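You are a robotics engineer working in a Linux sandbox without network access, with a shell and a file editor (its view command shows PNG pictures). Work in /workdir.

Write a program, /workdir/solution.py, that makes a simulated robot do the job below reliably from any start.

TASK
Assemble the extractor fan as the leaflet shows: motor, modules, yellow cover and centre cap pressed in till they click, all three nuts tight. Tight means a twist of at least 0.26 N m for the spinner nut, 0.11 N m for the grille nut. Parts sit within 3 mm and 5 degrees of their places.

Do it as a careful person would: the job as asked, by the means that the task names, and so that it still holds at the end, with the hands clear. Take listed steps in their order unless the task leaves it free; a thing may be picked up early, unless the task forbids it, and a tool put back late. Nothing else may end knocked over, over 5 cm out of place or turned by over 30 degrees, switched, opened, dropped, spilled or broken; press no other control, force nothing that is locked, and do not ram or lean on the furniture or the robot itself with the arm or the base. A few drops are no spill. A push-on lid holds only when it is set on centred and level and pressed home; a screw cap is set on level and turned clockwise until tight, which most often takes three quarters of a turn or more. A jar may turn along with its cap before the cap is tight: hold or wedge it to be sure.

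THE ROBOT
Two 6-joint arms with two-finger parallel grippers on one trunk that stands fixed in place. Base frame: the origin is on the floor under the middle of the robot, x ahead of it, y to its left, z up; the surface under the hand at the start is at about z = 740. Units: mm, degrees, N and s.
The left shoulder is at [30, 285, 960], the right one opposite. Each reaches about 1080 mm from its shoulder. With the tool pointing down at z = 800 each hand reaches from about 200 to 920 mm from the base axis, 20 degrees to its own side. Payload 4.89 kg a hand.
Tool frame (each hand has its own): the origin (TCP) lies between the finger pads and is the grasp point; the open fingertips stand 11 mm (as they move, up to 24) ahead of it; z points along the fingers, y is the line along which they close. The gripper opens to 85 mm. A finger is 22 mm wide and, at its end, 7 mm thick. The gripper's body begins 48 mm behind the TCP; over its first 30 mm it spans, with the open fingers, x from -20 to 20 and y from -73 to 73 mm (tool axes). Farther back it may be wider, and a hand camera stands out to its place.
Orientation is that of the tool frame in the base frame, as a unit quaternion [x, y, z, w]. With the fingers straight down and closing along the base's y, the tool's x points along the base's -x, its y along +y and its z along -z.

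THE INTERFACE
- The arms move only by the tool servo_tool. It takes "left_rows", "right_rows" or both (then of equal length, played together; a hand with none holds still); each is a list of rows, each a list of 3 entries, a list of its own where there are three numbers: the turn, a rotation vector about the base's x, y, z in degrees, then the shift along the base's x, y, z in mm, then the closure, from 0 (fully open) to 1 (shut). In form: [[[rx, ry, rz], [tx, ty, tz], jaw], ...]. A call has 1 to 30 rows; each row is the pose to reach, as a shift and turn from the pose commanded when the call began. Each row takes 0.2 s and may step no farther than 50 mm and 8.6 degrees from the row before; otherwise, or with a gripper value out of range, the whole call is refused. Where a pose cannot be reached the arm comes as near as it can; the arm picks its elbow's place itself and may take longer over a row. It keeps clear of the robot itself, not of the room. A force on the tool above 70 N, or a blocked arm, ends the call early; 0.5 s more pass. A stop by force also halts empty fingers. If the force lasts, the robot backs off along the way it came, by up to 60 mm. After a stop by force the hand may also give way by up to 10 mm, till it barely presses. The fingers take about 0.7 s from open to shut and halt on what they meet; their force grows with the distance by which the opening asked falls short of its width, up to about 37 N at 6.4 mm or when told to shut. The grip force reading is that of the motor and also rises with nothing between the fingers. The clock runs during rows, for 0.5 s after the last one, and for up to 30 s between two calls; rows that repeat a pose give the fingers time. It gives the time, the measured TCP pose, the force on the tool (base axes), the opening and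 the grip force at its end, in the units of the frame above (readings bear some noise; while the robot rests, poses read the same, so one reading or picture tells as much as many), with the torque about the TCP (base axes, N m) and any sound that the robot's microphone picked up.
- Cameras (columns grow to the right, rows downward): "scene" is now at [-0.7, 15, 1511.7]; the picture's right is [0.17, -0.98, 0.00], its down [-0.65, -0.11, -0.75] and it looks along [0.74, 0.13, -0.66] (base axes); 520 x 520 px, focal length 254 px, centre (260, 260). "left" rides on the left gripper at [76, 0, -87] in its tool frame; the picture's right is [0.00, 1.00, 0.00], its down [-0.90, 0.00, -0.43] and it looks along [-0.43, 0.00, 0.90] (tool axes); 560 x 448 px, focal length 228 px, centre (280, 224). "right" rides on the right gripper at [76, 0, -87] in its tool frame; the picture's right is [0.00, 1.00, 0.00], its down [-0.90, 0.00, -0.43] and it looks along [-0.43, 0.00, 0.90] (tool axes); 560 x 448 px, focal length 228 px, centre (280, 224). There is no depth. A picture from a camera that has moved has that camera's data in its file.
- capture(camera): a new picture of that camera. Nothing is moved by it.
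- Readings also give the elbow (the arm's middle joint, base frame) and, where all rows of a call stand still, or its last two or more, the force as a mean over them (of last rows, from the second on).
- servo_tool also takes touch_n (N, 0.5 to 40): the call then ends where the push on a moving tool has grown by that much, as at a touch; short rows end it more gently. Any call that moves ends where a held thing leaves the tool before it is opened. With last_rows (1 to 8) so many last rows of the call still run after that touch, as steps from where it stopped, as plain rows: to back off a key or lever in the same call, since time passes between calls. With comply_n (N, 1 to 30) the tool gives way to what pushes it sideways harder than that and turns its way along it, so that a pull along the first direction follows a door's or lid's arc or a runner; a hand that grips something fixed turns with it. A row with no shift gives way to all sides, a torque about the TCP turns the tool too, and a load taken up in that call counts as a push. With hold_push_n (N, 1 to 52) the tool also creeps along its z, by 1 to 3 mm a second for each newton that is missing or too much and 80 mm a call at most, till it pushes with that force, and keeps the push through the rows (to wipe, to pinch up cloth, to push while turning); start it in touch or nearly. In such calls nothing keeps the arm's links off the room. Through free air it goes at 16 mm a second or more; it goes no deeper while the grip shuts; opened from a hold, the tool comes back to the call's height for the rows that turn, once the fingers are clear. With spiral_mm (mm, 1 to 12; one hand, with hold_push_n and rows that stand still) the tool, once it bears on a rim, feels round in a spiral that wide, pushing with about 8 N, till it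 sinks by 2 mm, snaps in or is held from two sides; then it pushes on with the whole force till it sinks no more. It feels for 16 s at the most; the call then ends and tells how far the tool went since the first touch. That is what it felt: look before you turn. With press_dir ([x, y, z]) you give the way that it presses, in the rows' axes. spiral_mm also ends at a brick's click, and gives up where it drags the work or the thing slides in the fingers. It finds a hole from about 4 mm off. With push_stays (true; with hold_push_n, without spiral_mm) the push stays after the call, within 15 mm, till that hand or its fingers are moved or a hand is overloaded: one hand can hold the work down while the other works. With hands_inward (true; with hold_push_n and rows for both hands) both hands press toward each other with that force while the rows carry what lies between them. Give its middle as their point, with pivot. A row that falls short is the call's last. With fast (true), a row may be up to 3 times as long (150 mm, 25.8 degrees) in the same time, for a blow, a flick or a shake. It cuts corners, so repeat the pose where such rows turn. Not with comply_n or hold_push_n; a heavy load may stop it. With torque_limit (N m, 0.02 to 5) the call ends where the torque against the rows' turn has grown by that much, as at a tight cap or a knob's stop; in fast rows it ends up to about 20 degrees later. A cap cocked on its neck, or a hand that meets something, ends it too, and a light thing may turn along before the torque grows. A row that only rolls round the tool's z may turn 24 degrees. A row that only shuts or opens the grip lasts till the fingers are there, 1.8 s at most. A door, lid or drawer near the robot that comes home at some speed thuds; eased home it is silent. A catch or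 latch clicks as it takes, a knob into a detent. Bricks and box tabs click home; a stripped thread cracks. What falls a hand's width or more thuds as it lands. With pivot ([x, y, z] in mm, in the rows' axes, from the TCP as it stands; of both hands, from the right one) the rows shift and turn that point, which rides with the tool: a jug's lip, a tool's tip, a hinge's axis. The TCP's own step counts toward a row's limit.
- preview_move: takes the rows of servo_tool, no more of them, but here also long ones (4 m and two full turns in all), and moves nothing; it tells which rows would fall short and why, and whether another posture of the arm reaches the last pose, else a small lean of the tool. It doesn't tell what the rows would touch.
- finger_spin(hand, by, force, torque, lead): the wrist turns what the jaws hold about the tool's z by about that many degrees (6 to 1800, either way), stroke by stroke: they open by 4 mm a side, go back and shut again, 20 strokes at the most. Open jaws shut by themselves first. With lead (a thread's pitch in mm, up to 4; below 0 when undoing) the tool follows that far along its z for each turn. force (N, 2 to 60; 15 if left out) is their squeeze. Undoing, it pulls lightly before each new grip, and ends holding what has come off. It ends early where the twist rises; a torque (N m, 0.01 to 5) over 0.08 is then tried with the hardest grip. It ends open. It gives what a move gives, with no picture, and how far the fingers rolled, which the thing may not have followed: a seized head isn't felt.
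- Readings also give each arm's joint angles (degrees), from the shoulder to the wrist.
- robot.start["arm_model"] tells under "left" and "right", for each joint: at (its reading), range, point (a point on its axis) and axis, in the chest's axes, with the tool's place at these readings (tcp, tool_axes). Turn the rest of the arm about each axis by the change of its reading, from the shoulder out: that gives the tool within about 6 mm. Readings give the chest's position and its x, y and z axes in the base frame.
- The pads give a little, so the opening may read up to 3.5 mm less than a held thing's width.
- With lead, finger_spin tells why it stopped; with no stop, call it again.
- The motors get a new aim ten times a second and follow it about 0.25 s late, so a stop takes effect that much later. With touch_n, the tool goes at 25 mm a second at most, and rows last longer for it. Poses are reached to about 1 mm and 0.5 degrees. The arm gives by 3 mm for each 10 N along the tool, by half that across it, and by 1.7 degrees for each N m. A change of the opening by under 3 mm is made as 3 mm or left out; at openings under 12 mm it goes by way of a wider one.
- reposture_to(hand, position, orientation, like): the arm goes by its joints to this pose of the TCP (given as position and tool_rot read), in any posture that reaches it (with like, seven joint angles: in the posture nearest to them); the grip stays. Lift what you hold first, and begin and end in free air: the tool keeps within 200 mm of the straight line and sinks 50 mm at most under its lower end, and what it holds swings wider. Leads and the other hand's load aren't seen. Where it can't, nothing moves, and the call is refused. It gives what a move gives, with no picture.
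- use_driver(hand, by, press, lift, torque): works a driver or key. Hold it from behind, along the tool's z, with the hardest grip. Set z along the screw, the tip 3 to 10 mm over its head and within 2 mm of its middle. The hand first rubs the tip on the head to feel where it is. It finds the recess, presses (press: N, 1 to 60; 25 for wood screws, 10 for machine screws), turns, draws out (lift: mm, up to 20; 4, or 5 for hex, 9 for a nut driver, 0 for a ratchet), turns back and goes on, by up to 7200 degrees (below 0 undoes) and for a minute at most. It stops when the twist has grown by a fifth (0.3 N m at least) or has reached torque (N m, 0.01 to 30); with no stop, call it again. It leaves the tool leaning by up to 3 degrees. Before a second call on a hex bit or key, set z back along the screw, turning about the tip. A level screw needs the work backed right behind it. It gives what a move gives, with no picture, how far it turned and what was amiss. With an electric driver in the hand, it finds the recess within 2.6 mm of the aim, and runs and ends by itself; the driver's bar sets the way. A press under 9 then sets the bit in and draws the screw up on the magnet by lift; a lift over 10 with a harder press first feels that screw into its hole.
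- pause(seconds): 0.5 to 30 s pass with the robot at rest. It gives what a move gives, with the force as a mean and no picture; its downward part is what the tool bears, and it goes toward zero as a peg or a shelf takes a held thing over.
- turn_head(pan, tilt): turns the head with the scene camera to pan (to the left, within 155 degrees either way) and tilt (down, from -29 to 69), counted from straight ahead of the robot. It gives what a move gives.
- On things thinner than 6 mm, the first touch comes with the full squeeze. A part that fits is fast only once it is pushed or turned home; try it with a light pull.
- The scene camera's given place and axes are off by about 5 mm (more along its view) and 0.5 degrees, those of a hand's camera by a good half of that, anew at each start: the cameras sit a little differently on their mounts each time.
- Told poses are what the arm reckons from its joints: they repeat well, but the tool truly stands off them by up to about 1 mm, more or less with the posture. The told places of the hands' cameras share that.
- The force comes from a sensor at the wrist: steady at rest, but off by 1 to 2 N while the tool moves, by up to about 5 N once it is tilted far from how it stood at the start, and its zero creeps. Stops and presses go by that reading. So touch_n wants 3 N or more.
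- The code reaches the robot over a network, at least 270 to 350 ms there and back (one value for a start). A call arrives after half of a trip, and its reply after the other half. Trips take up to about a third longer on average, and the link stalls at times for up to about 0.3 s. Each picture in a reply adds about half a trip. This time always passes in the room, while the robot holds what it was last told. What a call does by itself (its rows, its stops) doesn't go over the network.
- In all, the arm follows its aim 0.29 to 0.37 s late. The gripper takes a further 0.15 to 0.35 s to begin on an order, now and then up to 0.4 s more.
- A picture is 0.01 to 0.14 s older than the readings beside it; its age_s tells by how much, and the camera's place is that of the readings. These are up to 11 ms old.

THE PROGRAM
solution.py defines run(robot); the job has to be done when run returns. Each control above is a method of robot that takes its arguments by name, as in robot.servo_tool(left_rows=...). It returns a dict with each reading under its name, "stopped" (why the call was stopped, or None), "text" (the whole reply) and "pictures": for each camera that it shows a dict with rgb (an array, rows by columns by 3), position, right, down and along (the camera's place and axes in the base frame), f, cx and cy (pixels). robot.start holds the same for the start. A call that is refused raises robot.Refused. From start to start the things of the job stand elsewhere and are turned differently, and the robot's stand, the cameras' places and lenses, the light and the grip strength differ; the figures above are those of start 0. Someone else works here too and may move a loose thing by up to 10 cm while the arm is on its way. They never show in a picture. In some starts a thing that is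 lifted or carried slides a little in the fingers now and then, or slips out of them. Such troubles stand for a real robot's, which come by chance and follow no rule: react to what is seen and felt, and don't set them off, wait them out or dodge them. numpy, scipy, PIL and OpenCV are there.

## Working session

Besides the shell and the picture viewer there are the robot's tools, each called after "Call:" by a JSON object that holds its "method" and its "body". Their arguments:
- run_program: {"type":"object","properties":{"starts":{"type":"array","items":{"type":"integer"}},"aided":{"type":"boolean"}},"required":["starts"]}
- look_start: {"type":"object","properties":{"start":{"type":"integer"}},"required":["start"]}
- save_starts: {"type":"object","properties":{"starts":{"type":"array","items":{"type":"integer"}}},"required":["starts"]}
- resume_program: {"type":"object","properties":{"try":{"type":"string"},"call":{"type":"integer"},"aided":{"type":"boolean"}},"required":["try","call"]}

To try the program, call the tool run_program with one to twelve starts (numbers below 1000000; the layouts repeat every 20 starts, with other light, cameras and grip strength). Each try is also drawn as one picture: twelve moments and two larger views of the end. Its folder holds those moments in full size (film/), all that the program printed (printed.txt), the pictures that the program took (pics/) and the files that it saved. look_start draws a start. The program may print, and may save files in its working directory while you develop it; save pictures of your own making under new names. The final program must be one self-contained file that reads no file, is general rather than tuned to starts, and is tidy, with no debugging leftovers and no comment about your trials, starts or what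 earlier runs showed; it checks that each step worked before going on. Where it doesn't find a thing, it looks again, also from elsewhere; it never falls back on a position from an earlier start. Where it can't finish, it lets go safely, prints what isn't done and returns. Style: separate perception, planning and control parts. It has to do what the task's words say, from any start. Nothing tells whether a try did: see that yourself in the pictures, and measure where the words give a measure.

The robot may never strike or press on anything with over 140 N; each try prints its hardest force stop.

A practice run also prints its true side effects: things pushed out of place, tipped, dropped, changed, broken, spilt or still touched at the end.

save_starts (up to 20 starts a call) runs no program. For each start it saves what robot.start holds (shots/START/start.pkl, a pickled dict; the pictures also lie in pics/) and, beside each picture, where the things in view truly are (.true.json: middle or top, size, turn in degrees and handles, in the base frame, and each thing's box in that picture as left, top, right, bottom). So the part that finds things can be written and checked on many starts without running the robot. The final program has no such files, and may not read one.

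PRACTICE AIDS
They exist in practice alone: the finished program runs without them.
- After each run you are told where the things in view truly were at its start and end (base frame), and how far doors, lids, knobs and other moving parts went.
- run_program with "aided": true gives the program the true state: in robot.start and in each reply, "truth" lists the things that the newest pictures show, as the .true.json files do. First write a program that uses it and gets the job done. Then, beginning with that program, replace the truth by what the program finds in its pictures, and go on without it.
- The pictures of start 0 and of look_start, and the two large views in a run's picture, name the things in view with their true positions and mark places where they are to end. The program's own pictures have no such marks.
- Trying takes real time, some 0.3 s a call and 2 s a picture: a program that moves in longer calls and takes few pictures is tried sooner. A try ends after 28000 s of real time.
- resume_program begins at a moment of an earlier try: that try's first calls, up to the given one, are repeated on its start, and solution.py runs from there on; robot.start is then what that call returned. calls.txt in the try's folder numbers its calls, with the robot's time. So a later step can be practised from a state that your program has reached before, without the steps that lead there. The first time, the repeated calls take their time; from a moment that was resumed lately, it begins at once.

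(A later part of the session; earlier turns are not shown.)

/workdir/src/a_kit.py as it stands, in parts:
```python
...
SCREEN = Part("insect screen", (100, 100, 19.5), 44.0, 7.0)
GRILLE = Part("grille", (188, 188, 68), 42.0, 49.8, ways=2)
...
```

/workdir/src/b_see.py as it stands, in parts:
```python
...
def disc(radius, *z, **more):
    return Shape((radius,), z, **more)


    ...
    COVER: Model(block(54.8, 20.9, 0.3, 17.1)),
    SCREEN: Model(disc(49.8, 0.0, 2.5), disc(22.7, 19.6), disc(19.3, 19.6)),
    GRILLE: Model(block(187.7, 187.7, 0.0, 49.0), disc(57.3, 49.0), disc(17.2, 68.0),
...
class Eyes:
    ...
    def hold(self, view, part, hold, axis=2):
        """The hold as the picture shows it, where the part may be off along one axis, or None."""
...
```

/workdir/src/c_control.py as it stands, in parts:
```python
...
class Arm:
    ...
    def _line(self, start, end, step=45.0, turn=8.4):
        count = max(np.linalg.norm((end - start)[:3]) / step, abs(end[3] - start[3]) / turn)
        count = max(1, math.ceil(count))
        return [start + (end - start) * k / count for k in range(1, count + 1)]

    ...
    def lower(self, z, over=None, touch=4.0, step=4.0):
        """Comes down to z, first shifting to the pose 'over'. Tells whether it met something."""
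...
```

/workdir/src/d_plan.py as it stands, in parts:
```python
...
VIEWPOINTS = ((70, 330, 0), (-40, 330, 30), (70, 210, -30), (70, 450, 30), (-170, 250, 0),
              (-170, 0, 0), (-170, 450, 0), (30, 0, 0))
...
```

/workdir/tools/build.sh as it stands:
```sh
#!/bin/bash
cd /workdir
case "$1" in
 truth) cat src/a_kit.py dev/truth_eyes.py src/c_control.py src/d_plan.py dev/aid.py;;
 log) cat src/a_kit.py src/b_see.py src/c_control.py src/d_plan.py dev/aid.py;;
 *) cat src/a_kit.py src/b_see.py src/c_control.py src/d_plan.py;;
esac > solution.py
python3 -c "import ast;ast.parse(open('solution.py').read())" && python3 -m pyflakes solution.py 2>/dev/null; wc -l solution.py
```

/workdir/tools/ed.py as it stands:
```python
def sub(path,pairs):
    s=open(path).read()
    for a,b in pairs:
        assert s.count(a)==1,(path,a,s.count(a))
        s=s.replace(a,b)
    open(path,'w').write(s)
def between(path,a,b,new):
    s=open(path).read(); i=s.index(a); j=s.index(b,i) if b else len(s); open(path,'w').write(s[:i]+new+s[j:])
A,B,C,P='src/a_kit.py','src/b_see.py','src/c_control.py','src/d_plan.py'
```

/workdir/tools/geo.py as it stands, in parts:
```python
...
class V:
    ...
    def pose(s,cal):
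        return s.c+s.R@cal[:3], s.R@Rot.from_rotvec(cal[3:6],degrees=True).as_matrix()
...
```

```bash
cd /workdir && cat src/c_control.py
```

```text
# ======================================================================================
# Control
# ======================================================================================

FULL_OPENING = 85.0
WRIST_RANGE = 163.0     # roll to either side of the wrist's middle
GIVE = 0.45             # mm by which the commanded pose lies past the tool for each newton


class Setback(Exception):
    """A step went wrong in a way that another attempt may put right."""


def pointing_down(yaw):
    return Rotation.from_euler("z", yaw, degrees=True) * Rotation.from_quat([0, 1, 0, 0])


class Arm:
    """One arm with its fingers down. It keeps track of the commanded pose, the aim."""

    def __init__(self, robot, side):
        self.robot, self.side = robot, side
        self.sign = 1.0 if side == "left" else -1.0
        self.axis = np.array([60.0, 420.0 * self.sign])
        self.clicked = False
        self.held = None
        self._read(robot.start)
        self._resync()
        self.opening = self.gap
        self.free_force = self.force.copy()

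    # ---- what the arm can do

    def middle_yaw(self, xy):
        """The yaw at which the wrist is in the middle of its range when the hand is at xy."""
        dx, dy = xy[0] - self.axis[0], xy[1] - self.axis[1]
        offset = math.asin(138.0 / max(math.hypot(dx, dy), 139.0))
        return math.degrees(math.atan2(dy, dx) + self.sign * offset)

    def wrist_yaw(self, xy, yaw):
        """The yaw as the wrist counts it at xy, or None if the wrist can't turn that far."""
        middle = self.middle_yaw(xy)
        roll = wrap(yaw - middle)
        return middle + roll if abs(roll) <= WRIST_RANGE else None

    def reach(self, z):
        return math.sqrt(928.0 ** 2 - (z - 702.0) ** 2) - 5.0

    def reaches(self, xy, z):
        return 280.0 <= apart(xy, self.axis) <= self.reach(z)

    def within_reach(self, xy, z):
        """The point nearest to xy that the hand reaches at that height."""
        out = np.asarray(xy[:2], float) - self.axis
        length = np.hypot(*out)
        return self.axis + out / length * np.clip(length, 280.0, self.reach(z))

    # ---- readings

    def _read(self, reply):
        self.rotation = Rotation.from_quat(reply[self.side + "_tool_rot"])
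        position = reply[self.side + "_position"]
        ahead = self.rotation.apply([-1.0, 0.0, 0.0])
        middle = self.middle_yaw(position)
        yaw = middle + wrap(math.degrees(math.atan2(ahead[1], ahead[0])) - middle)
        self.pose = np.array([*position, yaw], float)
        self.gap = reply[self.side + "_finger_gap"]
        self.force = np.array(reply[self.side + "_ft_force"], float)
        self.twist = reply[self.side + "_ft_torque"][2]
        heard = [line for line in reply.get("text", "").splitlines() if line.startswith("heard")]
        self.clicked |= any("snap" in line or "click" in line for line in heard)

    def _resync(self):
        self.aim = self.pose.copy()
        self.lean = pointing_down(self.pose[3]) * self.rotation.inv()

    @property
    def load(self):
        """The upward force on the tool, less what it read when it last hung free."""
        return self.force[2] - self.free_force[2]

    @property
    def tips(self):
        return self.pose[2] - tip_lead(self.gap)

    def grips(self, width):
        return abs(self.gap - width) < 3.0

    # ---- rows

    def _line(self, start, end, step=45.0, turn=8.4):
        count = max(np.linalg.norm((end - start)[:3]) / step, abs(end[3] - start[3]) / turn)
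        count = max(1, math.ceil(count))
        return [start + (end - start) * k / count for k in range(1, count + 1)]

    def _play(self, poses, openings=None, **options):
        """Plays poses, one a row. Returns why it was stopped, or None."""
        openings = openings or [self.opening] * len(poses)
        for first in range(0, len(poses), 30):
            batch, jaws = poses[first:first + 30], openings[first:first + 30]
            righting = all(abs(pose[3] - self.aim[3]) < 5.0 for pose in batch)
            rows = []
            for pose, opening in zip(batch, jaws):
                turn = np.array([0.0, 0.0, pose[3] - self.aim[3]])
                if righting:
                    turn += self.lean.as_rotvec(degrees=True)
                closure = float(np.clip(1.0 - opening / FULL_OPENING, 0.0, 1.0))
                rows.append([turn.tolist(), (pose - self.aim)[:3].tolist(), closure])
            reply = self.robot.servo_tool(**{self.side + "_rows": rows}, **options)
            self._read(reply)
            self.aim, self.opening = batch[-1].copy(), jaws[-1]
            if righting:
                self.lean = Rotation.identity()
            stop = reply["stopped"]
            if stop and "row's line" not in stop:
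                self._resync()
            elif stop or "hold_push_n" in options:
                self.aim[2] = self.pose[2] - GIVE * max(self.load, 0.0)
                if apart(self.aim, self.pose) > 1.5 or abs(self.aim[3] - self.pose[3]) > 1.5:
                    self.aim[[0, 1, 3]] = self.pose[[0, 1, 3]]
            if stop:
                return stop
        return None

    def _check_held(self):
        if self.held is not None and self.gap < 2.5:
            name, self.held = self.held.name, None
            raise Setback(f"the {name} slipped out of the fingers")

    # ---- moves through free air

    def move(self, *waypoints, opening=None):
        """Goes through the waypoints. A new opening is taken up after the first of them."""
        waypoints = [np.array([*self.within_reach(point, point[2]), *point[2:]]) for point in waypoints]
        for _ in range(3):
            poses, openings, start = [], [], self.aim
            for point in waypoints:
                leg = self._line(start, point)
                changed = opening is not None and (poses or len(waypoints) == 1)
                openings += [opening if changed else self.opening] * len(leg)
                poses += leg
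                start = point
            stop = self._play(poses, openings)
            self._check_held()
            if stop is None:
                break
            if "left the tool" not in stop:
                raise Setback(f"the {self.side} hand met something")
            while len(waypoints) > 1 and apart(waypoints[0], self.aim) < 1.0 \
                    and waypoints[0][2] < self.aim[2]:
                waypoints.pop(0)
        error = self.pose - self.aim
        if np.abs(error).max() > 25.0:
            self._resync()
            raise Setback(f"the {self.side} hand did not get where it was sent")
        self.aim += np.where(np.abs(error) > 1.2, error, 0.2 * error)
        self.free_force = self.force.copy()

    def go(self, pose, clear, opening=None):
        """Rises to the clear height, crosses over and comes down on the pose."""
        x, y, z, yaw = pose
        level = max(clear, z)
        points = [(*self.aim[:2], max(clear, self.aim[2]), self.aim[3]), (x, y, level, yaw)]
        if z < level:
            points.append((x, y, z, yaw))
        self.move(*points, opening=opening)

    def rise(self, z, opening=None):
        self.move((*self.aim[:2], z, self.aim[3]), opening=opening)

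    # ---- moves in touch

    def lower(self, z, over=None, touch=4.0, step=4.0):
        """Comes down to z, first shifting to the pose 'over'. Tells whether it met something."""
        start = self.aim if over is None else np.array(over, float)
        poses = [] if over is None else self._line(self.aim, start, step=5.0, turn=4.0)
        poses += self._line(start, np.array([*start[:2], z, start[3]]), step=step)
        stop = self._play(poses, touch_n=touch)
        self._check_held()
        return stop is not None

    def sink(self, z):
        """Goes on down to z for as long as each touch gives way."""
        for _ in range(6):
            before = self.pose[2]
            if not self.lower(z, touch=6.0, step=3.0) or self.pose[2] > before - 2.0:
                return

    def push(self, newtons, rows=4, **options):
        self._play([self.aim.copy()] * rows, hold_push_n=newtons, **options)
        self._check_held()

    def shut(self):
        self._play([self.aim.copy()], [0.0])

    def release(self, opening):
        """Takes the load off what it holds and opens the fingers."""
        self.held = None
        eased = np.array([*self.aim[:2], self.pose[2] - 0.3, self.aim[3]])
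        self._play([eased, eased, eased], [self.opening, self.opening, opening])

    # ---- turning nuts

    def roll(self, by, speed, sink=0.0, **options):
        """Rolls the hand by speed degrees a row. Returns how far it got and if it was stopped."""
        before = self.pose[3]
        stop = self._play(self._line(self.aim, self.aim + [0.0, 0.0, -sink, by], turn=speed),
                          **options)
        self._check_held()
        return abs(self.pose[3] - before), stop is not None

    def regrip(self, pose, opening):
        """Opens, goes to the pose by rolling round what it held, and shuts again."""
        pose = np.array(pose, float)
        start = np.array([*pose[:3], self.aim[3]])
        poses = [self.aim.copy(), start] + self._line(start, pose, turn=24.0) + [pose, pose]
        self._play(poses, [opening] * (len(poses) - 1) + [0.0])

    def picture(self):
        return self.robot.capture(camera=self.side)["pictures"][self.side]
```

```bash
cd /workdir && cat src/d_plan.py
```

```text
# ======================================================================================
# Planning
# ======================================================================================

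CLEAR = TABLE + 180.0               # an empty hand at this height passes over the whole fan
CARRY = STUD_TOP + 24.0             # and so does a part with its underside at this height
SURVEY = TABLE + 235.0
REST = (430.0, 430.0, TABLE + 250.0)
# Where to look for parts: how far beyond the housing, how far to the hand's own side, and the yaw.
VIEWPOINTS = ((70, 330, 0), (-40, 330, 30), (70, 210, -30), (70, 450, 30), (-170, 250, 0),
              (-170, 0, 0), (-170, 450, 0), (30, 0, 0))
ATTEMPTS = 5


class GiveUp(Exception):
    """The job can't be finished."""


def place_of(step, housing):
    return housing[:2] + turned(step.place, housing[3])


def tool_pose(hold, xy, z, yaw):
    """The pose of the hand that puts the underside of what it holds at xy and z."""
    return np.array([*(xy - turned(hold, yaw)), z - hold[2], yaw])


def finger_room(part, pose, yaw, others, housing):
    """The least distance between the open gripper and anything that stands high enough."""
    half, tips = part.width / 2 + 8.0, pose[2] + part.grip
    outline = [(x, side * (half + y), tips + z) for side in (-1, 1) for x, y, z in (
        (-11, 0, 0), (11, 0, 0), (-11, 8, 0), (11, 8, 0), (-13, 20, 36), (13, 20, 36),
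        (-20, 45, 55), (20, 45, 55))] + [(-100, 0, tips + 85)]
    bodies = [(other.pose, other.part.size, other.part.ways) for other in others]
    bodies.append((housing, (220, 200, 124), 2))
    room = 99.0
    for x, y, z in outline:
        point = pose[:2] + turned((x, y), yaw)
        for at, size, angular in bodies:
            if z < at[2] + size[2] + 3.0:
                local = np.abs(turned(point - at[:2], -at[3]))
                room = min(room, max(local - np.array(size[:2]) / 2) if angular
                           else np.hypot(*local) - size[0] / 2)
    return room


def fitting_yaws(arm, step, housing, turn):
    """(cost, yaw) for each yaw of the hand that fits a part held turned by 'turn'."""
    place, part = place_of(step, housing), step.part
    middle, outward = arm.middle_yaw(place), place - housing[:2]
    best_view = math.degrees(math.atan2(outward[1], outward[0])) if any(step.place) else middle
    ways = part.ways or 24
    options = []
    for k in range(ways):
        yaw = arm.wrist_yaw(place, housing[3] - turn + 360.0 * k / ways)
        if yaw is not None:
            other_way_round = 400.0 if part.ways and k else 0.0
            view = 0.0 if part.ways and not any(step.place) else abs(wrap(yaw - best_view))
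            options.append((view + 0.2 * abs(yaw - middle) + other_way_round, yaw))
    return options


def grasp_yaw(arm, sighting, others, housing, step=None):
    """The yaw for taking a part: room for the fingers first, then a good way of fitting it."""
    part, pose = sighting.part, sighting.pose
    if part.sides:
        yaws = [pose[3] + 360.0 * k / part.sides for k in range(part.sides)]
    elif part.ways:
        yaws = [pose[3] + 90.0 * k for k in range(4)]
    else:
        yaws = np.arange(-120.0, 121.0, 15.0)
    options = []
    for yaw in yaws:
        yaw = arm.wrist_yaw(pose, yaw)
        if yaw is None:
            continue
        cost = 0.5 * abs(yaw) + 100.0 * max(0.0, 8.0 - finger_room(part, pose, yaw, others, housing))
        if step is not None and part.ways:
            cost += min(fitting_yaws(arm, step, housing, pose[3] - yaw))[0]
        options.append((cost, yaw))
    return min(options)[1]


class Job:
    def __init__(self, robot):
        self.left, self.right = Arm(robot, "left"), Arm(robot, "right")
        self.eyes = Eyes()
        self.housing = None
        self.sightings = []
        self.fitted = []
        self.calibrated = set()
        self.taken_from = None
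        self.handover = None

    def run(self):
        try:
            self.find_housing()
            for step in STEPS:
                self.carry_out(step)
                self.fitted.append(step)
            print("The fan is assembled.")
        except (GiveUp, Setback) as reason:
            names = ", ".join(step.part.name for step in STEPS[len(self.fitted):])
            print(f"Stopped: {reason}. Not done: {names}.")
        for arm in (self.left, self.right):
            self.recover(arm)
            self.rest(arm)

    def carry_out(self, step):
        for _ in range(ATTEMPTS):
            try:
                arm, hold = self.fetch(step)
                self.insert(arm, step, hold)
                self.secure(arm, step)
                return
            except Setback as reason:
                print(f"Trying the {step.part.name} again: {reason}.")
                for arm in (self.left, self.right):
                    self.recover(arm)
        raise GiveUp(f"the {step.part.name} could not be fitted")

    # ---- sharing the work between the hands

    def rest(self, arm):
        pose = np.array([REST[0], REST[1] * arm.sign, REST[2], 0.0])
        if np.abs(arm.aim - pose).max() > 10.0:
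            arm.go(pose, CLEAR, FULL_OPENING)

    def engage(self, arm):
        """Gets the other hand out of the way and makes sure that this one's camera is known."""
        other = self.left if arm is self.right else self.right
        if other.aim[1] * other.sign < 330.0 or apart(other.aim, self.housing) < 350.0:
            self.rest(other)
        if arm.side not in self.calibrated:
            self.calibrate(arm)
        return arm

    def hand_for(self, *spots):
        """The hand that reaches all the spots most easily, or None."""
        able = [arm for arm in (self.left, self.right)
                if all(arm.reaches(spot, CLEAR - 30.0) for spot in spots)]
        return min(able, key=lambda arm: sum(apart(spot, arm.axis) for spot in spots), default=None)

    def recover(self, arm):
        """Puts back what the hand holds and takes the hand up."""
        try:
            if arm.held is not None:
                self.put_down(arm, *self.taken_from)
            if arm.aim[2] < CLEAR - 5.0:
                arm.rise(CLEAR)
        except Setback:
            arm.release(min(arm.gap + 12.0, FULL_OPENING))

    # ---- looking

    def look(self, arm):
        return self.eyes.view(arm.side, arm.picture(), arm.pose, arm.rotation, arm.gap)

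    def look_from(self, arm, xy, z=SURVEY, yaw=0.0):
        arm.go((*xy[:2], z, yaw), CLEAR, FULL_OPENING)
        return self.look(arm)

    def find_housing(self):
        for arm in (self.right, self.left):
            for x, y in ((670, -30), (540, -100), (700, -160), (640, 150)):
                self.rest(self.left if arm is self.right else self.right)
                view = self.look_from(arm, (x, y * arm.sign), SURVEY + 15.0)
                housing = self.eyes.housing(view, self.fitted, self.housing, sure=False)
                if housing is not None:
                    self.housing = housing
                    return
        raise GiveUp("the housing was not found")

    def calibrate(self, arm):
        """Looks at the housing from all round the hand's axis, to learn how the camera sits."""
        spot = arm.within_reach(self.housing, SURVEY)
        middle = arm.middle_yaw(spot)
        views = [self.look_from(arm, spot, z, middle + yaw)
                 for z, yaw in ((CLEAR, 115.0), (CLEAR, -115.0), (CLEAR, 0.0), (SURVEY, 0.0))]
        housing = self.eyes.calibrate(views, self.housing, self.fitted)
        if housing is None:
            self.find_housing()
            raise Setback("the housing was not where it had been seen")
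        self.housing = housing
        self.calibrated.add(arm.side)

    def wanted(self):
        return {step.part for step in STEPS[len(self.fitted):]}

    def note(self, sighting):
        """Keeps the newest sighting of a part at a spot, and the likeliest sightings first."""
        self.sightings = [other for other in self.sightings if other.part is not sighting.part
                          or apart(other.pose, sighting.pose) > 15.0] + [sighting]
        self.sightings.sort(key=lambda other: -other.score)

    def forget(self, spot, part=None):
        """Drops the sightings at the spot: those of one part, or all."""
        self.sightings = [other for other in self.sightings if part not in (None, other.part)
                          or apart(other.pose, spot) > 15.0]

    def search(self, part):
        """Yields where the part has been seen, and looks over the table when that runs out."""
        arms = (self.left, self.right) if part in (SCREEN, GRILLE) else (self.right, self.left)
        tour = [(arm, viewpoint) for arm in arms for viewpoint in VIEWPOINTS]
        for _ in range(40):
            sighting = next((one for one in self.sightings if one.part is part), None)
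            if sighting is not None:
                yield sighting
            elif tour:
                arm, (ahead, aside, yaw) = tour.pop(0)
                self.engage(arm)
                view = self.look_from(arm, self.housing[:2] + (ahead, aside * arm.sign), yaw=yaw)
                for sighting in self.eyes.survey(view, self.wanted(), self.housing):
                    self.note(sighting)

    # ---- taking and putting down

    def fetch(self, step):
        """Takes the part in a hand that reaches its place, by way of the other hand if need be."""
        for sighting in self.search(step.part):
            place = place_of(step, self.housing)
            if self.hand_for(place) is None:
                raise GiveUp(f"the place of the {step.part.name} is out of reach")
            direct = self.hand_for(sighting.pose, place)
            arm = direct or self.hand_for(sighting.pose)
            if arm is None:
                self.forget(sighting.pose)
                continue
            self.engage(arm)
            spot = None if direct else self.handover_spot(arm)
            if step.part is GRILLE:
                self.see_housing(self.look_from(arm, self.housing, CLEAR + 20.0))
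            hold = self.take(arm, sighting, step if direct else None)
            if hold is not None and direct:
                return arm, hold
            if hold is not None:
                self.put_down(arm, hold, np.array([*spot, TABLE, arm.aim[3] + hold[3]]))
        raise GiveUp(f"the {step.part.name} was not found")

    def handover_spot(self, arm):
        """A bare spot of the table in front of the housing that both hands reach."""
        if self.handover is None:
            spots = [self.housing[:2] + (-back, side) for back in (240, 300) for side in (0, -60, 60)]
            spots = [spot for spot in spots
                     if self.left.reaches(spot, SURVEY) and self.right.reaches(spot, SURVEY)]
            view = self.look_from(arm, self.housing[:2] + (-230, 0))
            self.handover = next((spot for spot in spots if self.eyes.bare(view, spot, 50.0)), None)
        if self.handover is None:
            raise GiveUp("there is no room to pass a part from hand to hand")
        return self.handover

    def approach(self, arm, sighting, step):
        """Hovers over the part till a look shows it right below. Returns that sighting, or None."""
        part = sighting.part
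        opening = part.width + 16.0
        for _ in range(4):
            others = [other for other in self.sightings if apart(other.pose, sighting.pose) > 15.0]
            yaw = grasp_yaw(arm, sighting, others, self.housing, step)
            z = sighting.pose[2] + part.size[2] + 24.0 + tip_lead(opening)
            low = apart(arm.aim, sighting.pose) < 20.0
            arm.go((*sighting.pose[:2], z, yaw), z if low else CLEAR, opening)
            seen = self.eyes.part(self.look(arm), part, sighting.pose, self.wanted(), self.housing)
            self.forget(sighting.pose, part)
            if seen is None:
                return None
            self.note(seen)
            if part.ways:
                seen.pose[3] = sighting.pose[3] + wrap(seen.pose[3] - sighting.pose[3], 360.0 / part.ways)
            turn = seen.pose[3] - sighting.pose[3] if part.ways else 0.0
            if apart(seen.pose, sighting.pose) < 7.0 and abs(turn) < 10.0:
                return seen, np.array([*seen.pose[:2], z, yaw + turn])
            if not arm.reaches(seen.pose, CLEAR - 30.0):
                return None
            sighting = seen
        return None

    def take(self, arm, sighting, step=None):
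        """Takes the part. Returns the hold, which is its pose in the hand, or None if it is gone."""
        part, found = sighting.part, self.approach(arm, sighting, step)
        if found is None:
            return None
        pose, over = found[0].pose, found[1]
        grip_z = pose[2] + part.grip + tip_lead(part.width)
        arm.lower(grip_z, over=over, touch=5.0, step=5.0)
        if arm.pose[2] > grip_z + 2.5:
            raise Setback("the fingers came down on something")
        arm.shut()
        along, turn = turned(pose - arm.pose, -arm.pose[3])[0], wrap(pose[3] - arm.pose[3])
        hold = np.array([along, 0.0, pose[2] - arm.pose[2], 90.0 * round(turn / 90) if part.sides else turn])
        seen = self.eyes.hold(self.look(arm), part, hold, axis=0) if arm.grips(part.width) else None
        if seen is None or abs(seen[0] - hold[0]) > 1.8 or abs(seen[3] - hold[3]) > 2.5:
            arm.release(part.width + 16.0)
            raise Setback("the fingers did not close on its middle")
        arm.held = part
        self.forget(pose)
        self.taken_from = hold, pose
        return hold

    def put_down(self, arm, hold, pose):
        part = arm.held
        yaw = arm.wrist_yaw(pose, pose[3] - hold[3]) or 0.0
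        above = tool_pose(hold, pose[:2], pose[2] + 35.0, yaw)
        arm.go(above, CARRY - hold[2])
        arm.lower(above[2] - 38.0)
        arm.release(part.width + 14.0)
        arm.rise(CLEAR)
        sighting = Sighting(part, np.array([*pose[:3], yaw + hold[3]]), 1.0)
        self.note(sighting)
        return sighting

    # ---- fitting

    def see_housing(self, view):
        housing = self.eyes.housing(view, self.fitted, self.housing)
        if housing is None:
            raise Setback("the housing could not be made out")
        self.housing = housing

    def see_hold(self, view, part, hold):
        """The hold, put right if the view shows that the part has slid in the fingers."""
        seen = self.eyes.hold(view, part, hold)
        return hold if seen is None else np.where(np.abs(seen - hold) > 1.5, seen, hold)

    def line_up(self, arm, step, hold, z, near=5.0):
        """Holds the part over its place with its underside at z, till a look bears that out.

        Returns the hold as now seen and the pose of the hand that is right for it.
        """
        def pose_for():
            yaw = min(fitting_yaws(arm, step, self.housing, hold[3]))[1]
            if not step.part.ways and apart(arm.aim, place_of(step, self.housing)) < 10.0:
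                yaw = arm.aim[3]
            return tool_pose(hold, place_of(step, self.housing), z, yaw)

        for _ in range(4):
            pose = pose_for()
            if not arm.reaches(pose, pose[2] - 60.0):
                raise Setback("its place is out of this hand's reach")
            close = apart(arm.aim, pose) < 5.0 and abs(arm.aim[3] - pose[3]) < 5.0
            arm.go(pose, pose[2] if close else CARRY - hold[2])
            view = self.look(arm)
            hold = self.see_hold(view, step.part, hold)
            if step.part is not GRILLE:
                self.see_housing(view.without([bulk(step.part, shifted(arm.pose, hold, arm.pose[3]))]))
            pose = pose_for()
            if apart(pose, arm.aim) < near and abs(pose[3] - arm.aim[3]) < 5.0:
                return hold, pose
        raise Setback("it could not be lined up with its place")

    def insert(self, arm, step, hold):
        """Lowers the part into its place, until it rests there."""
        hover, rest = TABLE + step.entry + 14.0, TABLE + step.seat + step.proud
        if hover < CARRY - 25.0:
            hold, _ = self.line_up(arm, step, hold, CARRY, near=20.0)
        for attempt in range(3):
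            hold, pose = self.line_up(arm, step, hold, hover)
            arm.clicked = False
            arm.lower(rest - hold[2] - 4.0, over=(*pose[:2], arm.aim[2], pose[3]), step=3.0)
            if arm.pose[2] + hold[2] > rest + 1.5:
                arm.sink(rest - hold[2] - 4.0)
            if arm.pose[2] + hold[2] > rest + 1.5:
                arm.push(7.0)
            if arm.pose[2] + hold[2] > rest + 2.5:
                hold = self.see_hold(self.look(arm), step.part, hold)
            if arm.pose[2] + hold[2] > rest + 2.5 and attempt > 0:
                arm.push(9.0, spiral_mm=3.0)
            if arm.pose[2] + hold[2] <= rest + 2.5:
                return
            arm.rise(hover - hold[2])
        raise Setback("it did not go into its place")

    def secure(self, arm, step):
        if step.twist:
            self.screw(arm, step)
        elif step.press:
            self.press(arm, step)
        if arm.held is not None:
            arm.release(step.part.width + 10.0)
        arm.rise(max(CLEAR, arm.aim[2] + 40.0))

    def press(self, arm, step):
        """Presses the part home with the shut fingertips; on the motor they are there already."""
        part = step.part
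        top = TABLE + step.seat + part.size[2]
        if part is not MOTOR:
            arm.release(part.width + 9.0)
            arm.rise(top + 10.0 + tip_lead(0.0))
            arm.shut()
            arm.lower(top - 2.0 + tip_lead(0.0), touch=3.0, step=2.0)
        for newtons in (step.press, step.press + 10.0):
            arm.push(newtons, rows=6)
            if arm.clicked if step.clicks else arm.tips < top + 2.0:
                return
        raise Setback("it did not click home")

    def screw(self, arm, step):
        """Runs the nut down clockwise in long strokes, then tightens it slowly by the twist."""
        part = step.part
        xy, middle = arm.aim[:2].copy(), arm.middle_yaw(arm.aim)
        seat_z = TABLE + step.seat + part.grip + tip_lead(part.width)
        goal = min(step.twist + 0.08, 0.30)
        total, slow = 0.0, False

        def regrip(yaw):
            down = min(PITCH * total / 360.0, step.proud)
            arm.regrip((*xy, seat_z + step.proud - down, yaw), part.width + 9.0)
            if not arm.grips(part.width):
                arm.held = None
                raise Setback("it came off its thread")

        while total < 12 * 360.0:
            room = arm.aim[3] - (middle - WRIST_RANGE)
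            if slow:
                got, stopped = arm.roll(-min(room, 116.0), 4.0, sink=1.5, torque_limit=goal)
            else:
                got, stopped = arm.roll(-room, 24.0, sink=PITCH * room / 360.0, torque_limit=0.1)
            total += got
            if slow and stopped:
                break
            slow = stopped or abs(arm.twist) > 0.07
            regrip(arm.aim[3] if slow and room - got > 120.0 else middle + WRIST_RANGE)
        else:
            raise GiveUp(f"the {part.name} did not tighten")
        if total < 3.5 * 360.0:
            raise GiveUp(f"the {part.name} jammed on its thread")
        regrip(max(arm.aim[3], middle - WRIST_RANGE + 100.0))
        arm.roll(-30.0, 2.0, sink=1.5, torque_limit=goal)
        arm.roll(-25.0 if part is SPINNER else -6.0, 3.0, sink=0.5)


def run(robot):
    Job(robot).run()
```

```bash
cd /workdir && cat dev/aid.py && cat tools/stat.py && ls runs | tail -30 && cat tmp/ev.py tmp/evs.py
```

```text
# ---- dev: truth-backed perception and logging
import pickle, time
NAMES={'motor':'fan motor','impeller':'fan impeller','spinner nut':'spinner nut','humidity sensor':'humidity sensor','timer':'timer module','capacitor':'motor capacitor','terminal cover':'terminal cover','insect screen':'insect screen','grille':'front grille','grille nut':'grille nut','centre cap':'centre cap'}
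STD=('t:','left_','right_','chest','head pan','left joints','right joints','truth','pictures')
_print=print
LOG=open('log.txt','w',buffering=1)
def print(*a):
    _print(*a,file=LOG)
    if a and not str(a[0]).startswith(('  ','STEP')): _print(*a)
class Dev: truth=[]; n=0; t=0; job=None; rows=[]
def tr(name,truth=None): return [t for t in (Dev.truth if truth is None else truth) if t['name']==name]
def tpose(t,part=None):
    yaw=t['yaw']
    if part is not None and part.ways: yaw=-90+wrap(yaw+90,360/part.ways)
    return np.array([*t['centre'][:2],t['foot_top_z'][0],yaw],float)
class Spy:
    def __init__(s,robot): s.r=robot; s.start=robot.start; s.Refused=robot.Refused
    def __getattr__(s,name):
        f=getattr(s.r,name)
        def call(**k):
            rep=f(**k); Dev.n+=1; Dev.t=rep.get('t',Dev.t); Dev.truth=rep.get('truth') or []
            if name!='capture':
                side='left' if 'left_rows' in k or k.get('hand')=='left' else 'right'
                ex=[l[:60]+'..'+l[-25:] if len(l)>90 else l for l in rep['text'].split('\n') if not l.startswith(STD)]
                o={a:round(b,2) for a,b in k.items() if not a.endswith('rows') and a!='hand'}
                arm=getattr(Dev.job,side); x=Rotation.from_quat(rep[side+'_tool_rot']).apply([-1,0,0])
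                step=STEPS[min(len(Dev.job.fitted),len(STEPS)-1)]
                p=rep[side+'_position']
                T=sorted(tr(NAMES[step.part.name]),key=lambda t:apart(t['centre'],p))[:1]+tr('fan housing')
                print(f"  #{Dev.n} t={rep['t']} {side[0]} n={len(k.get(side+'_rows',[]))} p={p} y={math.degrees(math.atan2(x[1],x[0])):.0f} F={rep[side+'_ft_force']} Tz={rep[side+'_ft_torque'][2]} g={rep[side+'_finger_gap']}/{rep[side+'_finger_force']:.0f}",o or '',ex or '','|',*[f"{t['name'][-4:]}{[int(v) for v in (*t['centre'][:2],t['foot_top_z'][0],t['yaw'],t['tilt'])]}" for t in T])
            return rep
        return call
_look=Job.look
def look(self,arm):
    P=arm.picture(); step=STEPS[min(len(self.fitted),len(STEPS)-1)]
    name=f"v{Dev.n:03d}"
    pickle.dump(dict(pic=P,side=arm.side,pose=arm.pose,q=arm.rotation.as_quat(),gap=arm.gap,truth=Dev.truth,fitted=len(self.fitted),held=arm.held and arm.held.name,t=Dev.t,mount=self.eyes.mounts.get(arm.side) if arm.side in self.calibrated else None),open(name+'.pkl','wb'))
    v=self.eyes.view(arm.side,P,arm.pose,arm.rotation,arm.gap); v.truth=Dev.truth; v.name=name
    print(f"  #{Dev.n} look {arm.side} {step.part.name}")
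    return v
Job.look=look
_carry=Job.carry_out
def carry_out(self,step):
    print(f"STEP {step.part.name} t={Dev.t} call {Dev.n}"); _carry(self,step)
Job.carry_out=carry_out
def _near(name,p,truth):
    T=sorted(tr(name,truth),key=lambda t:apart(t['centre'],p))
    return (np.array([*T[0]['centre'][:2],T[0]['foot_top_z'][0],T[0]['yaw']],float),T[0]['tilt']) if T else (None,None)
def _fmt(a): return None if a is None else np.round(a,1).tolist()
def _wrapm(name,show):
    f=getattr(Eyes,name)
    def g(self,view,*a,**k):
        t0=time.process_time(); r=f(self,view,*a,**k)
        try: print(f"  EYES {name} {time.process_time()-t0:.1f}s",show(self,view,r,*a,**k))
        except Exception as e: print('  EYES logfail',name,repr(e))
        return r
    setattr(Eyes,name,g)
def _sh(self,view,r,fitted,*a,**k):
    if r is None: return None
    t,_=_near('fan housing',r,view.truth); m=match(view,fan_model(fitted),r)
    return _fmt(r),'err',None if t is None else _fmt([*(r-t)[:2],wrap((r-t)[3])]),round(float(m.score),2)
def _sp(self,view,r,part,*a,**k):
    if r is None: return None
    t,tilt=_near(NAMES[part.name],r.pose,view.truth)
    return _fmt(r.pose),'err',None if t is None else _fmt([*(r.pose-t)[:3],wrap((r.pose-t)[3],360/part.ways) if part.ways else 0]),round(float(r.score),2)
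def _sho(self,view,r,part,hold,axis=2):
    t,tilt=_near(NAMES[part.name],view.hand,view.truth)
    return 'axis',axis,'hold',_fmt(hold),'seen-hold',None if r is None else _fmt(r-hold),'true-hold',None if t is None else _fmt([*(np.array([*turned(t-view.hand,-view.hand[3]),t[2]-view.hand[2]])-hold[:3]),tilt])
_wrapm('housing',_sh); _wrapm('part',_sp); _wrapm('hold',_sho)
_wrapm('survey',lambda self,view,r,*a:[(s.part.name[-5:],*np.round(s.pose).astype(int).tolist(),round(float(s.score),2)) for s in r])
_wrapm('calibrate',lambda self,views,r,*a:(_fmt(r),_fmt(self.mounts[views[0].side][0])))
_wrapm('bare',lambda self,view,r,*a:r)
def run(robot):
    Dev.job=Job(Spy(robot)); Dev.job.run()
    print('END t',Dev.t,'cpu',round(time.process_time()))
import sys,re,glob,ast,numpy as np,collections
np.set_printoptions(suppress=True,precision=2,linewidth=170)
S=collections.defaultdict(list)
for f in sorted(glob.glob(f'/workdir/runs/{sys.argv[1]}*/log.txt')):
    step=None; run=f.split('/')[-2]; n=0; looks=collections.Counter(); ev=[]
    for l in open(f):
        m=re.match(r'  #(\d+)',l)
        if m: n=int(m.group(1))
        if l.startswith('STEP'): step=l[5:].split(' t=')[0]
        if 'spiral' in l: ev.append(f'spiral {step}#{n}')
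        if "'hold_push_n': 7" in l: ev.append(f'push7 {step}#{n}')
        if l.startswith(('Trying','Stopped')): ev.append(f'#{n} '+l.strip())
        m=re.match(r'  EYES (\w+) [\d.]+s (.*)',l)
        if not m: continue
        try: r=ast.literal_eval(m.group(2))
        except Exception: continue
        k=m.group(1)
        if r is None or (k=='hold' and r[5] is None): ev.append(f'{k} None {step}#{n}'); continue
        if k=='survey': looks['survey']+=1
        if k=='hold' and r[7]:
            if r[1]==0: S['x',step].append((r[5][0],r[5][3]))
            else:
                S['z',step].append((r[5][2]-r[7][2],r[5][3]))
                if abs(r[5][2])>1.5: ev.append(f'slide {step}#{n} seen {r[5][2]} true {r[7][:3]}')
        if k=='part' and r[2]: S['part',step].append((*r[2],r[3]))
        if k=='housing' and r[2]: S['housing',step].append((*r[2],r[3]))
    print(run,looks['survey'],'; '.join(ev))
if len(sys.argv)>2:
  for k in sorted(S,key=str):
    a=np.array(S[k]); print(k,len(a),'mean',a.mean(0),'std',a.std(0),'min',a.min(0),'max',a.max(0))
017_start3
018_start3
019_start3
020_start20
020_start28
020_start31
021_start21
021_start22
021_start24
021_start26
021_start27
021_start29
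021_start30
021_start32
021_start33
021_start34
021_start36
021_start37
022_start23
022_start25
022_start35
022_start38
022_start39
022_start40
022_start44
022_start47
022_start48
022_start51
022_start52
022_start56
from pv import *
# evaluation of Eyes on saved views: ev.py k mode [glob]
k=int(sys.argv[1]); mode=sys.argv[2]; I=index(sys.argv[3] if len(sys.argv)>3 else 'runs/02[012]_*/v*.pkl'); E=Eyes(); rows=[]
def yerr(a,b,part): return wrap(a-b,360/part.ways) if part.ways else 0
for i in I[k::2]:
    if (runof(i),i['side']) not in MOUNTS and not i['mount']: continue
    survey=not i['held'] and i['pose'][2]>960 and abs(i['pose'][3])<31
    close=not i['held'] and i['pose'][2]<880 and i['pose'][2]>STEPS[i['fitted']].part.size[2]+775
    if not dict(S=survey,C=close,H=bool(i['held']) and i['held']!='grille')[mode]: continue
    d=load(i['f']); v=cview(d); H=tposes(d,'fan housing'); h=H[0] if H else np.array([0,0,740,0.]); wanted={s.part for s in STEPS[d['fitted']:]}
    t0=time.time()
    if mode=='S':
        S=E.survey(v,wanted,h); dt=time.time()-t0
        for part in wanted:
            T=[t for t in tposes(d,part.name) if t[2]<750]
            for s in S:
                if s.part is part:
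                    e=min([apart(s.pose,t) for t in T],default=999); o=min([(apart(s.pose,t['centre']),t['name']) for t in d['truth'] if 'centre' in t])
                    rows.append(dict(f=d['f'],part=part.name,e=e,score=s.score,other=o,pose=s.pose,dt=dt,w=match(beside_fan(v,h),MODELS[part],s.pose).weakest))
            for t in T:
                m=match(beside_fan(v,h),MODELS[part],t)
                if m and m.shown>.7 and np.abs(t-v.hand)[:2].max()<200 and not any(s.part is part and apart(s.pose,t)<6 for s in S): print('missed',d['f'][14:],part.name,t,round(m.score,2))
    elif mode=='C':
        part=STEPS[d['fitted']].part; T=sorted([t for t in tposes(d,part.name) if t[2]<750],key=lambda t:apart(t,v.hand))
        s=E.part(v,part,v.hand,wanted,h); dt=time.time()-t0
        if s is None or not T: print('none',d['f'][14:],part.name,T[:1],s); continue
        e=inhand(s.pose-T[0],v); e[3]=yerr(s.pose[3],T[0][3],part)
        rv=max([(o.score,r.name) for r in PARTS.values() if r is not part for o in sightings_of(beside_fan(v,h),r,s.pose,8.,1)],default=(0,''))
        rows.append(dict(f=d['f'],part=part.name,e=e,score=s.score,rival=rv,dt=dt,w=match(beside_fan(v,h),MODELS[part],s.pose).weakest))
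    else:
        part=PARTS[d['held']]; T=sorted(tposes(d,part.name),key=lambda t:apart(t,v.hand))
        if not H: continue
        w=v.without([bulk(part,T[0])]); p=E.housing(w,STEPS[:d['fitted']],h+(2,-2,0,1.5)); dt=time.time()-t0
        if p is None: print('none',d['f'][14:],part.name); continue
        m=match(w,fan_model(STEPS[:d['fitted']]),p); e=p-h; e[3]=wrap(e[3])
        rows.append(dict(f=d['f'],part=part.name,e=e,score=m.score,shown=m.shown,dt=dt))
pickle.dump(rows,open(f'tmp/ev{mode}{k}.pkl','wb'))
from pv import *
mode=sys.argv[1]; R=sum([pickle.load(open(f'tmp/ev{mode}{k}.pkl','rb')) for k in(0,1)],[])
q=lambda a:np.percentile(a,[0,10,50]).round(2).tolist()
for n in PARTS:
    r=[x for x in R if x['part']==n]
    if not r: continue
    if mode=='S':
        T=[x for x in r if x['e']<6]; F=sorted([x for x in r if x['e']>=6],key=lambda x:-x['score'])
        print(n,len(T),T and q([x['score'] for x in T]),'w',T and q([x['w'] for x in T]),'err',T and np.percentile([x['e'] for x in T],[50,100]),'false',len(F),[(round(float(x['score']),2),round(float(x['w']),2),x['other'][1][-8:] if x['other'][0]<35 else x['f'][14:]) for x in F[:4]],'dt',round(max(x['dt'] for x in r),1))
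    else:
        e=np.array([x['e'] for x in r]); print(n,len(r),q([x['score'] for x in r]),mode=='C' and q([x['w'] for x in r]),'mean',e.mean(0),'std',e.std(0),'max',np.abs(e).max(0),max([(round(float(x['rival'][0]-x['score']),2),x['rival'][1]) for x in r]) if mode=='C' else q([x['shown'] for x in r]),'dt',round(max(x['dt'] for x in r),1))
```

```bash
cd /workdir && cat > tmp/e.py <<'EOF'
from ed import *
sub(B,[("disc(49.8, 0.0, 2.5), disc(22.7, 19.6), disc(19.3, 19.6)","disc(50.4, 0.5, 6.6), disc(22.85, 19.6), disc(19.35, 19.6)")])
sub(P,[("VIEWPOINTS = ((70, 330, 0),","VIEWPOINTS = ((45, 330, 0),"),
('''        """Yields where the part has been seen, and looks over the table when that runs out."""
        arms = (self.left, self.right) if part in (SCREEN, GRILLE) else (self.right, self.left)
        tour = [(arm, viewpoint) for arm in arms for viewpoint in VIEWPOINTS]
        for _ in range(40):
            sighting = next((one for one in self.sightings if one.part is part), None)
            if sighting is not None:
                yield sighting
            elif tour:
                arm, (ahead, aside, yaw) = tour.pop(0)
''','''        """Yields where the part has been seen, and looks over the table when that runs out.

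        A doubtful sighting has to wait till the first few looks have brought nothing better.
        """
        arms = (self.left, self.right) if part in (SCREEN, GRILLE) else (self.right, self.left)
        tour, looks = [(arm, viewpoint) for arm in arms for viewpoint in VIEWPOINTS], 0
        for _ in range(40):
            sighting = next((one for one in self.sightings if one.part is part), None)
            if sighting is not None and (sighting.score > 0.58 or looks >= 3):
                yield sighting
            elif looks < len(tour):
                arm, (ahead, aside, yaw) = tour[looks]
                looks += 1
'''),
('''            arm.lower(rest - hold[2] - 4.0, over=(*pose[:2], arm.aim[2], pose[3]), step=3.0)
''','''            arm.lower(rest - hold[2] - 4.0, over=(*pose[:2], arm.aim[2], pose[3]), step=3.0, gentle=12.0)
''')])
sub(C,[('''    def lower(self, z, over=None, touch=4.0, step=4.0):
        """Comes down to z, first shifting to the pose 'over'. Tells whether it met something."""
        start = self.aim if over is None else np.array(over, float)
        poses = [] if over is None else self._line(self.aim, start, step=5.0, turn=4.0)
        poses += self._line(start, np.array([*start[:2], z, start[3]]), step=step)
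''','''    def lower(self, z, over=None, touch=4.0, step=4.0, gentle=0.0):
        """Comes down to z, first shifting to the pose 'over'. Tells whether it met something.

        Over the last 'gentle' mm it goes at half the speed.
        """
        start = self.aim if over is None else np.array(over, float)
        end = np.array([*start[:2], z, start[3]])
        near = end + (0.0, 0.0, min(gentle, start[2] - z), 0.0) if gentle else end
        poses = [] if over is None else self._line(self.aim, start, step=5.0, turn=4.0)
        poses += self._line(start, near, step=step) + (self._line(near, end, step=step / 2) if gentle else [])
''')])
EOF
./py tmp/e.py && cat py && cat tools/pv.py && tools/build.sh
```

```text
#!/bin/bash
PYTHONPATH=/workdir/tools:$PYTHONPATH OMP_NUM_THREADS=1 OPENBLAS_NUM_THREADS=1 exec python3 "$@"
import sys,time; sys.path.insert(0,'/workdir/tools')
from data import *
from PIL import Image
exec(open('/workdir/src/a_kit.py').read()); exec(compile(open('/workdir/src/b_see.py').read(),'b_see','exec'))
NAMES={'motor':'fan motor','impeller':'fan impeller','spinner nut':'spinner nut','humidity sensor':'humidity sensor','timer':'timer module','capacitor':'motor capacitor','terminal cover':'terminal cover','insect screen':'insect screen','grille':'front grille','grille nut':'grille nut','centre cap':'centre cap'}
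PARTS={s.part.name:s.part for s in STEPS}
np.set_printoptions(suppress=True,precision=2,linewidth=170)
def told_mount(d):
    P=d['pic']; r=Rotation.from_quat(d['q'])
    return r.inv().apply(np.array(P['position'])-d['pose'][:3]),r.inv()*Rotation.from_matrix(np.array([P['right'],P['down'],P['along']]).T)
def mkview(d,mount=None):
    v=View(d['side'],d['pic'],d['pose'],Rotation.from_quat(d['q']),d['gap'],told_mount(d) if mount is None else mount); v.d=d; return v
def tposes(d,name): return [np.array([*t['centre'][:2],t['foot_top_z'][0],t['yaw']],float) for t in d['truth'] if t['name']==NAMES.get(name,name)]
def overlay(v,items,scale=3,half=None,at=None,gamma=.75):
    im=(255*(v.d['pic']['rgb']/255.)**gamma).astype(np.uint8); im[v.clear==0]//=2
    im=cv2.resize(im,None,fx=scale,fy=scale,interpolation=cv2.INTER_CUBIC)
    for model,pose in items:
        m=match(v,model,pose)
        if m is None: continue
        uv=v.project(placed(m.points,pose)); e=np.abs(((uv-m.targets)*m.normals).sum(1))
        for u,s,e in zip(uv,m.strengths,e):
            cv2.circle(im,tuple(np.round(((u+.5)*scale-.5)*16).astype(int)),16,(255,0,255) if s>.5 and e<.7 else (0,255,255),-1,cv2.LINE_AA,4)
    if half:
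        c=(v.project(np.array([at[:3]]))[0]*scale).astype(int) if at is not None else np.array([280,230])*scale
        h=int(half*scale); im=np.pad(im,((h,h),(h,h),(0,0))); c=np.clip(c,0,np.array([560,448])*scale).astype(int); im=im[c[1]:c[1]+2*h,c[0]:c[0]+2*h]
    return np.ascontiguousarray(im)
def label(im,t): cv2.putText(im,t,(3,13),0,.45,(255,0,0),1,cv2.LINE_AA); return im
def sheet(ims,cols,out='/workdir/tmp/a.png'):
    ims=list(ims)
    while len(ims)%cols: ims.append(np.zeros_like(ims[0]))
    Image.fromarray(np.vstack([np.hstack(ims[i:i+cols]) for i in range(0,len(ims),cols)])).save(out)

import os,itertools
def runof(d): return d['f'].split('/')[-2]
MOUNTS={}
for f in glob.glob('/workdir/tmp/mounts*.pkl'): MOUNTS.update(pickle.load(open(f,'rb')))
def cview(d): return mkview(d,d.get("mount") or MOUNTS.get((runof(d),d["side"])))
def inhand(e,v): return np.array([*turned(e[:2],-v.hand[3]),e[2],wrap(e[3])])
1286 solution.py
```

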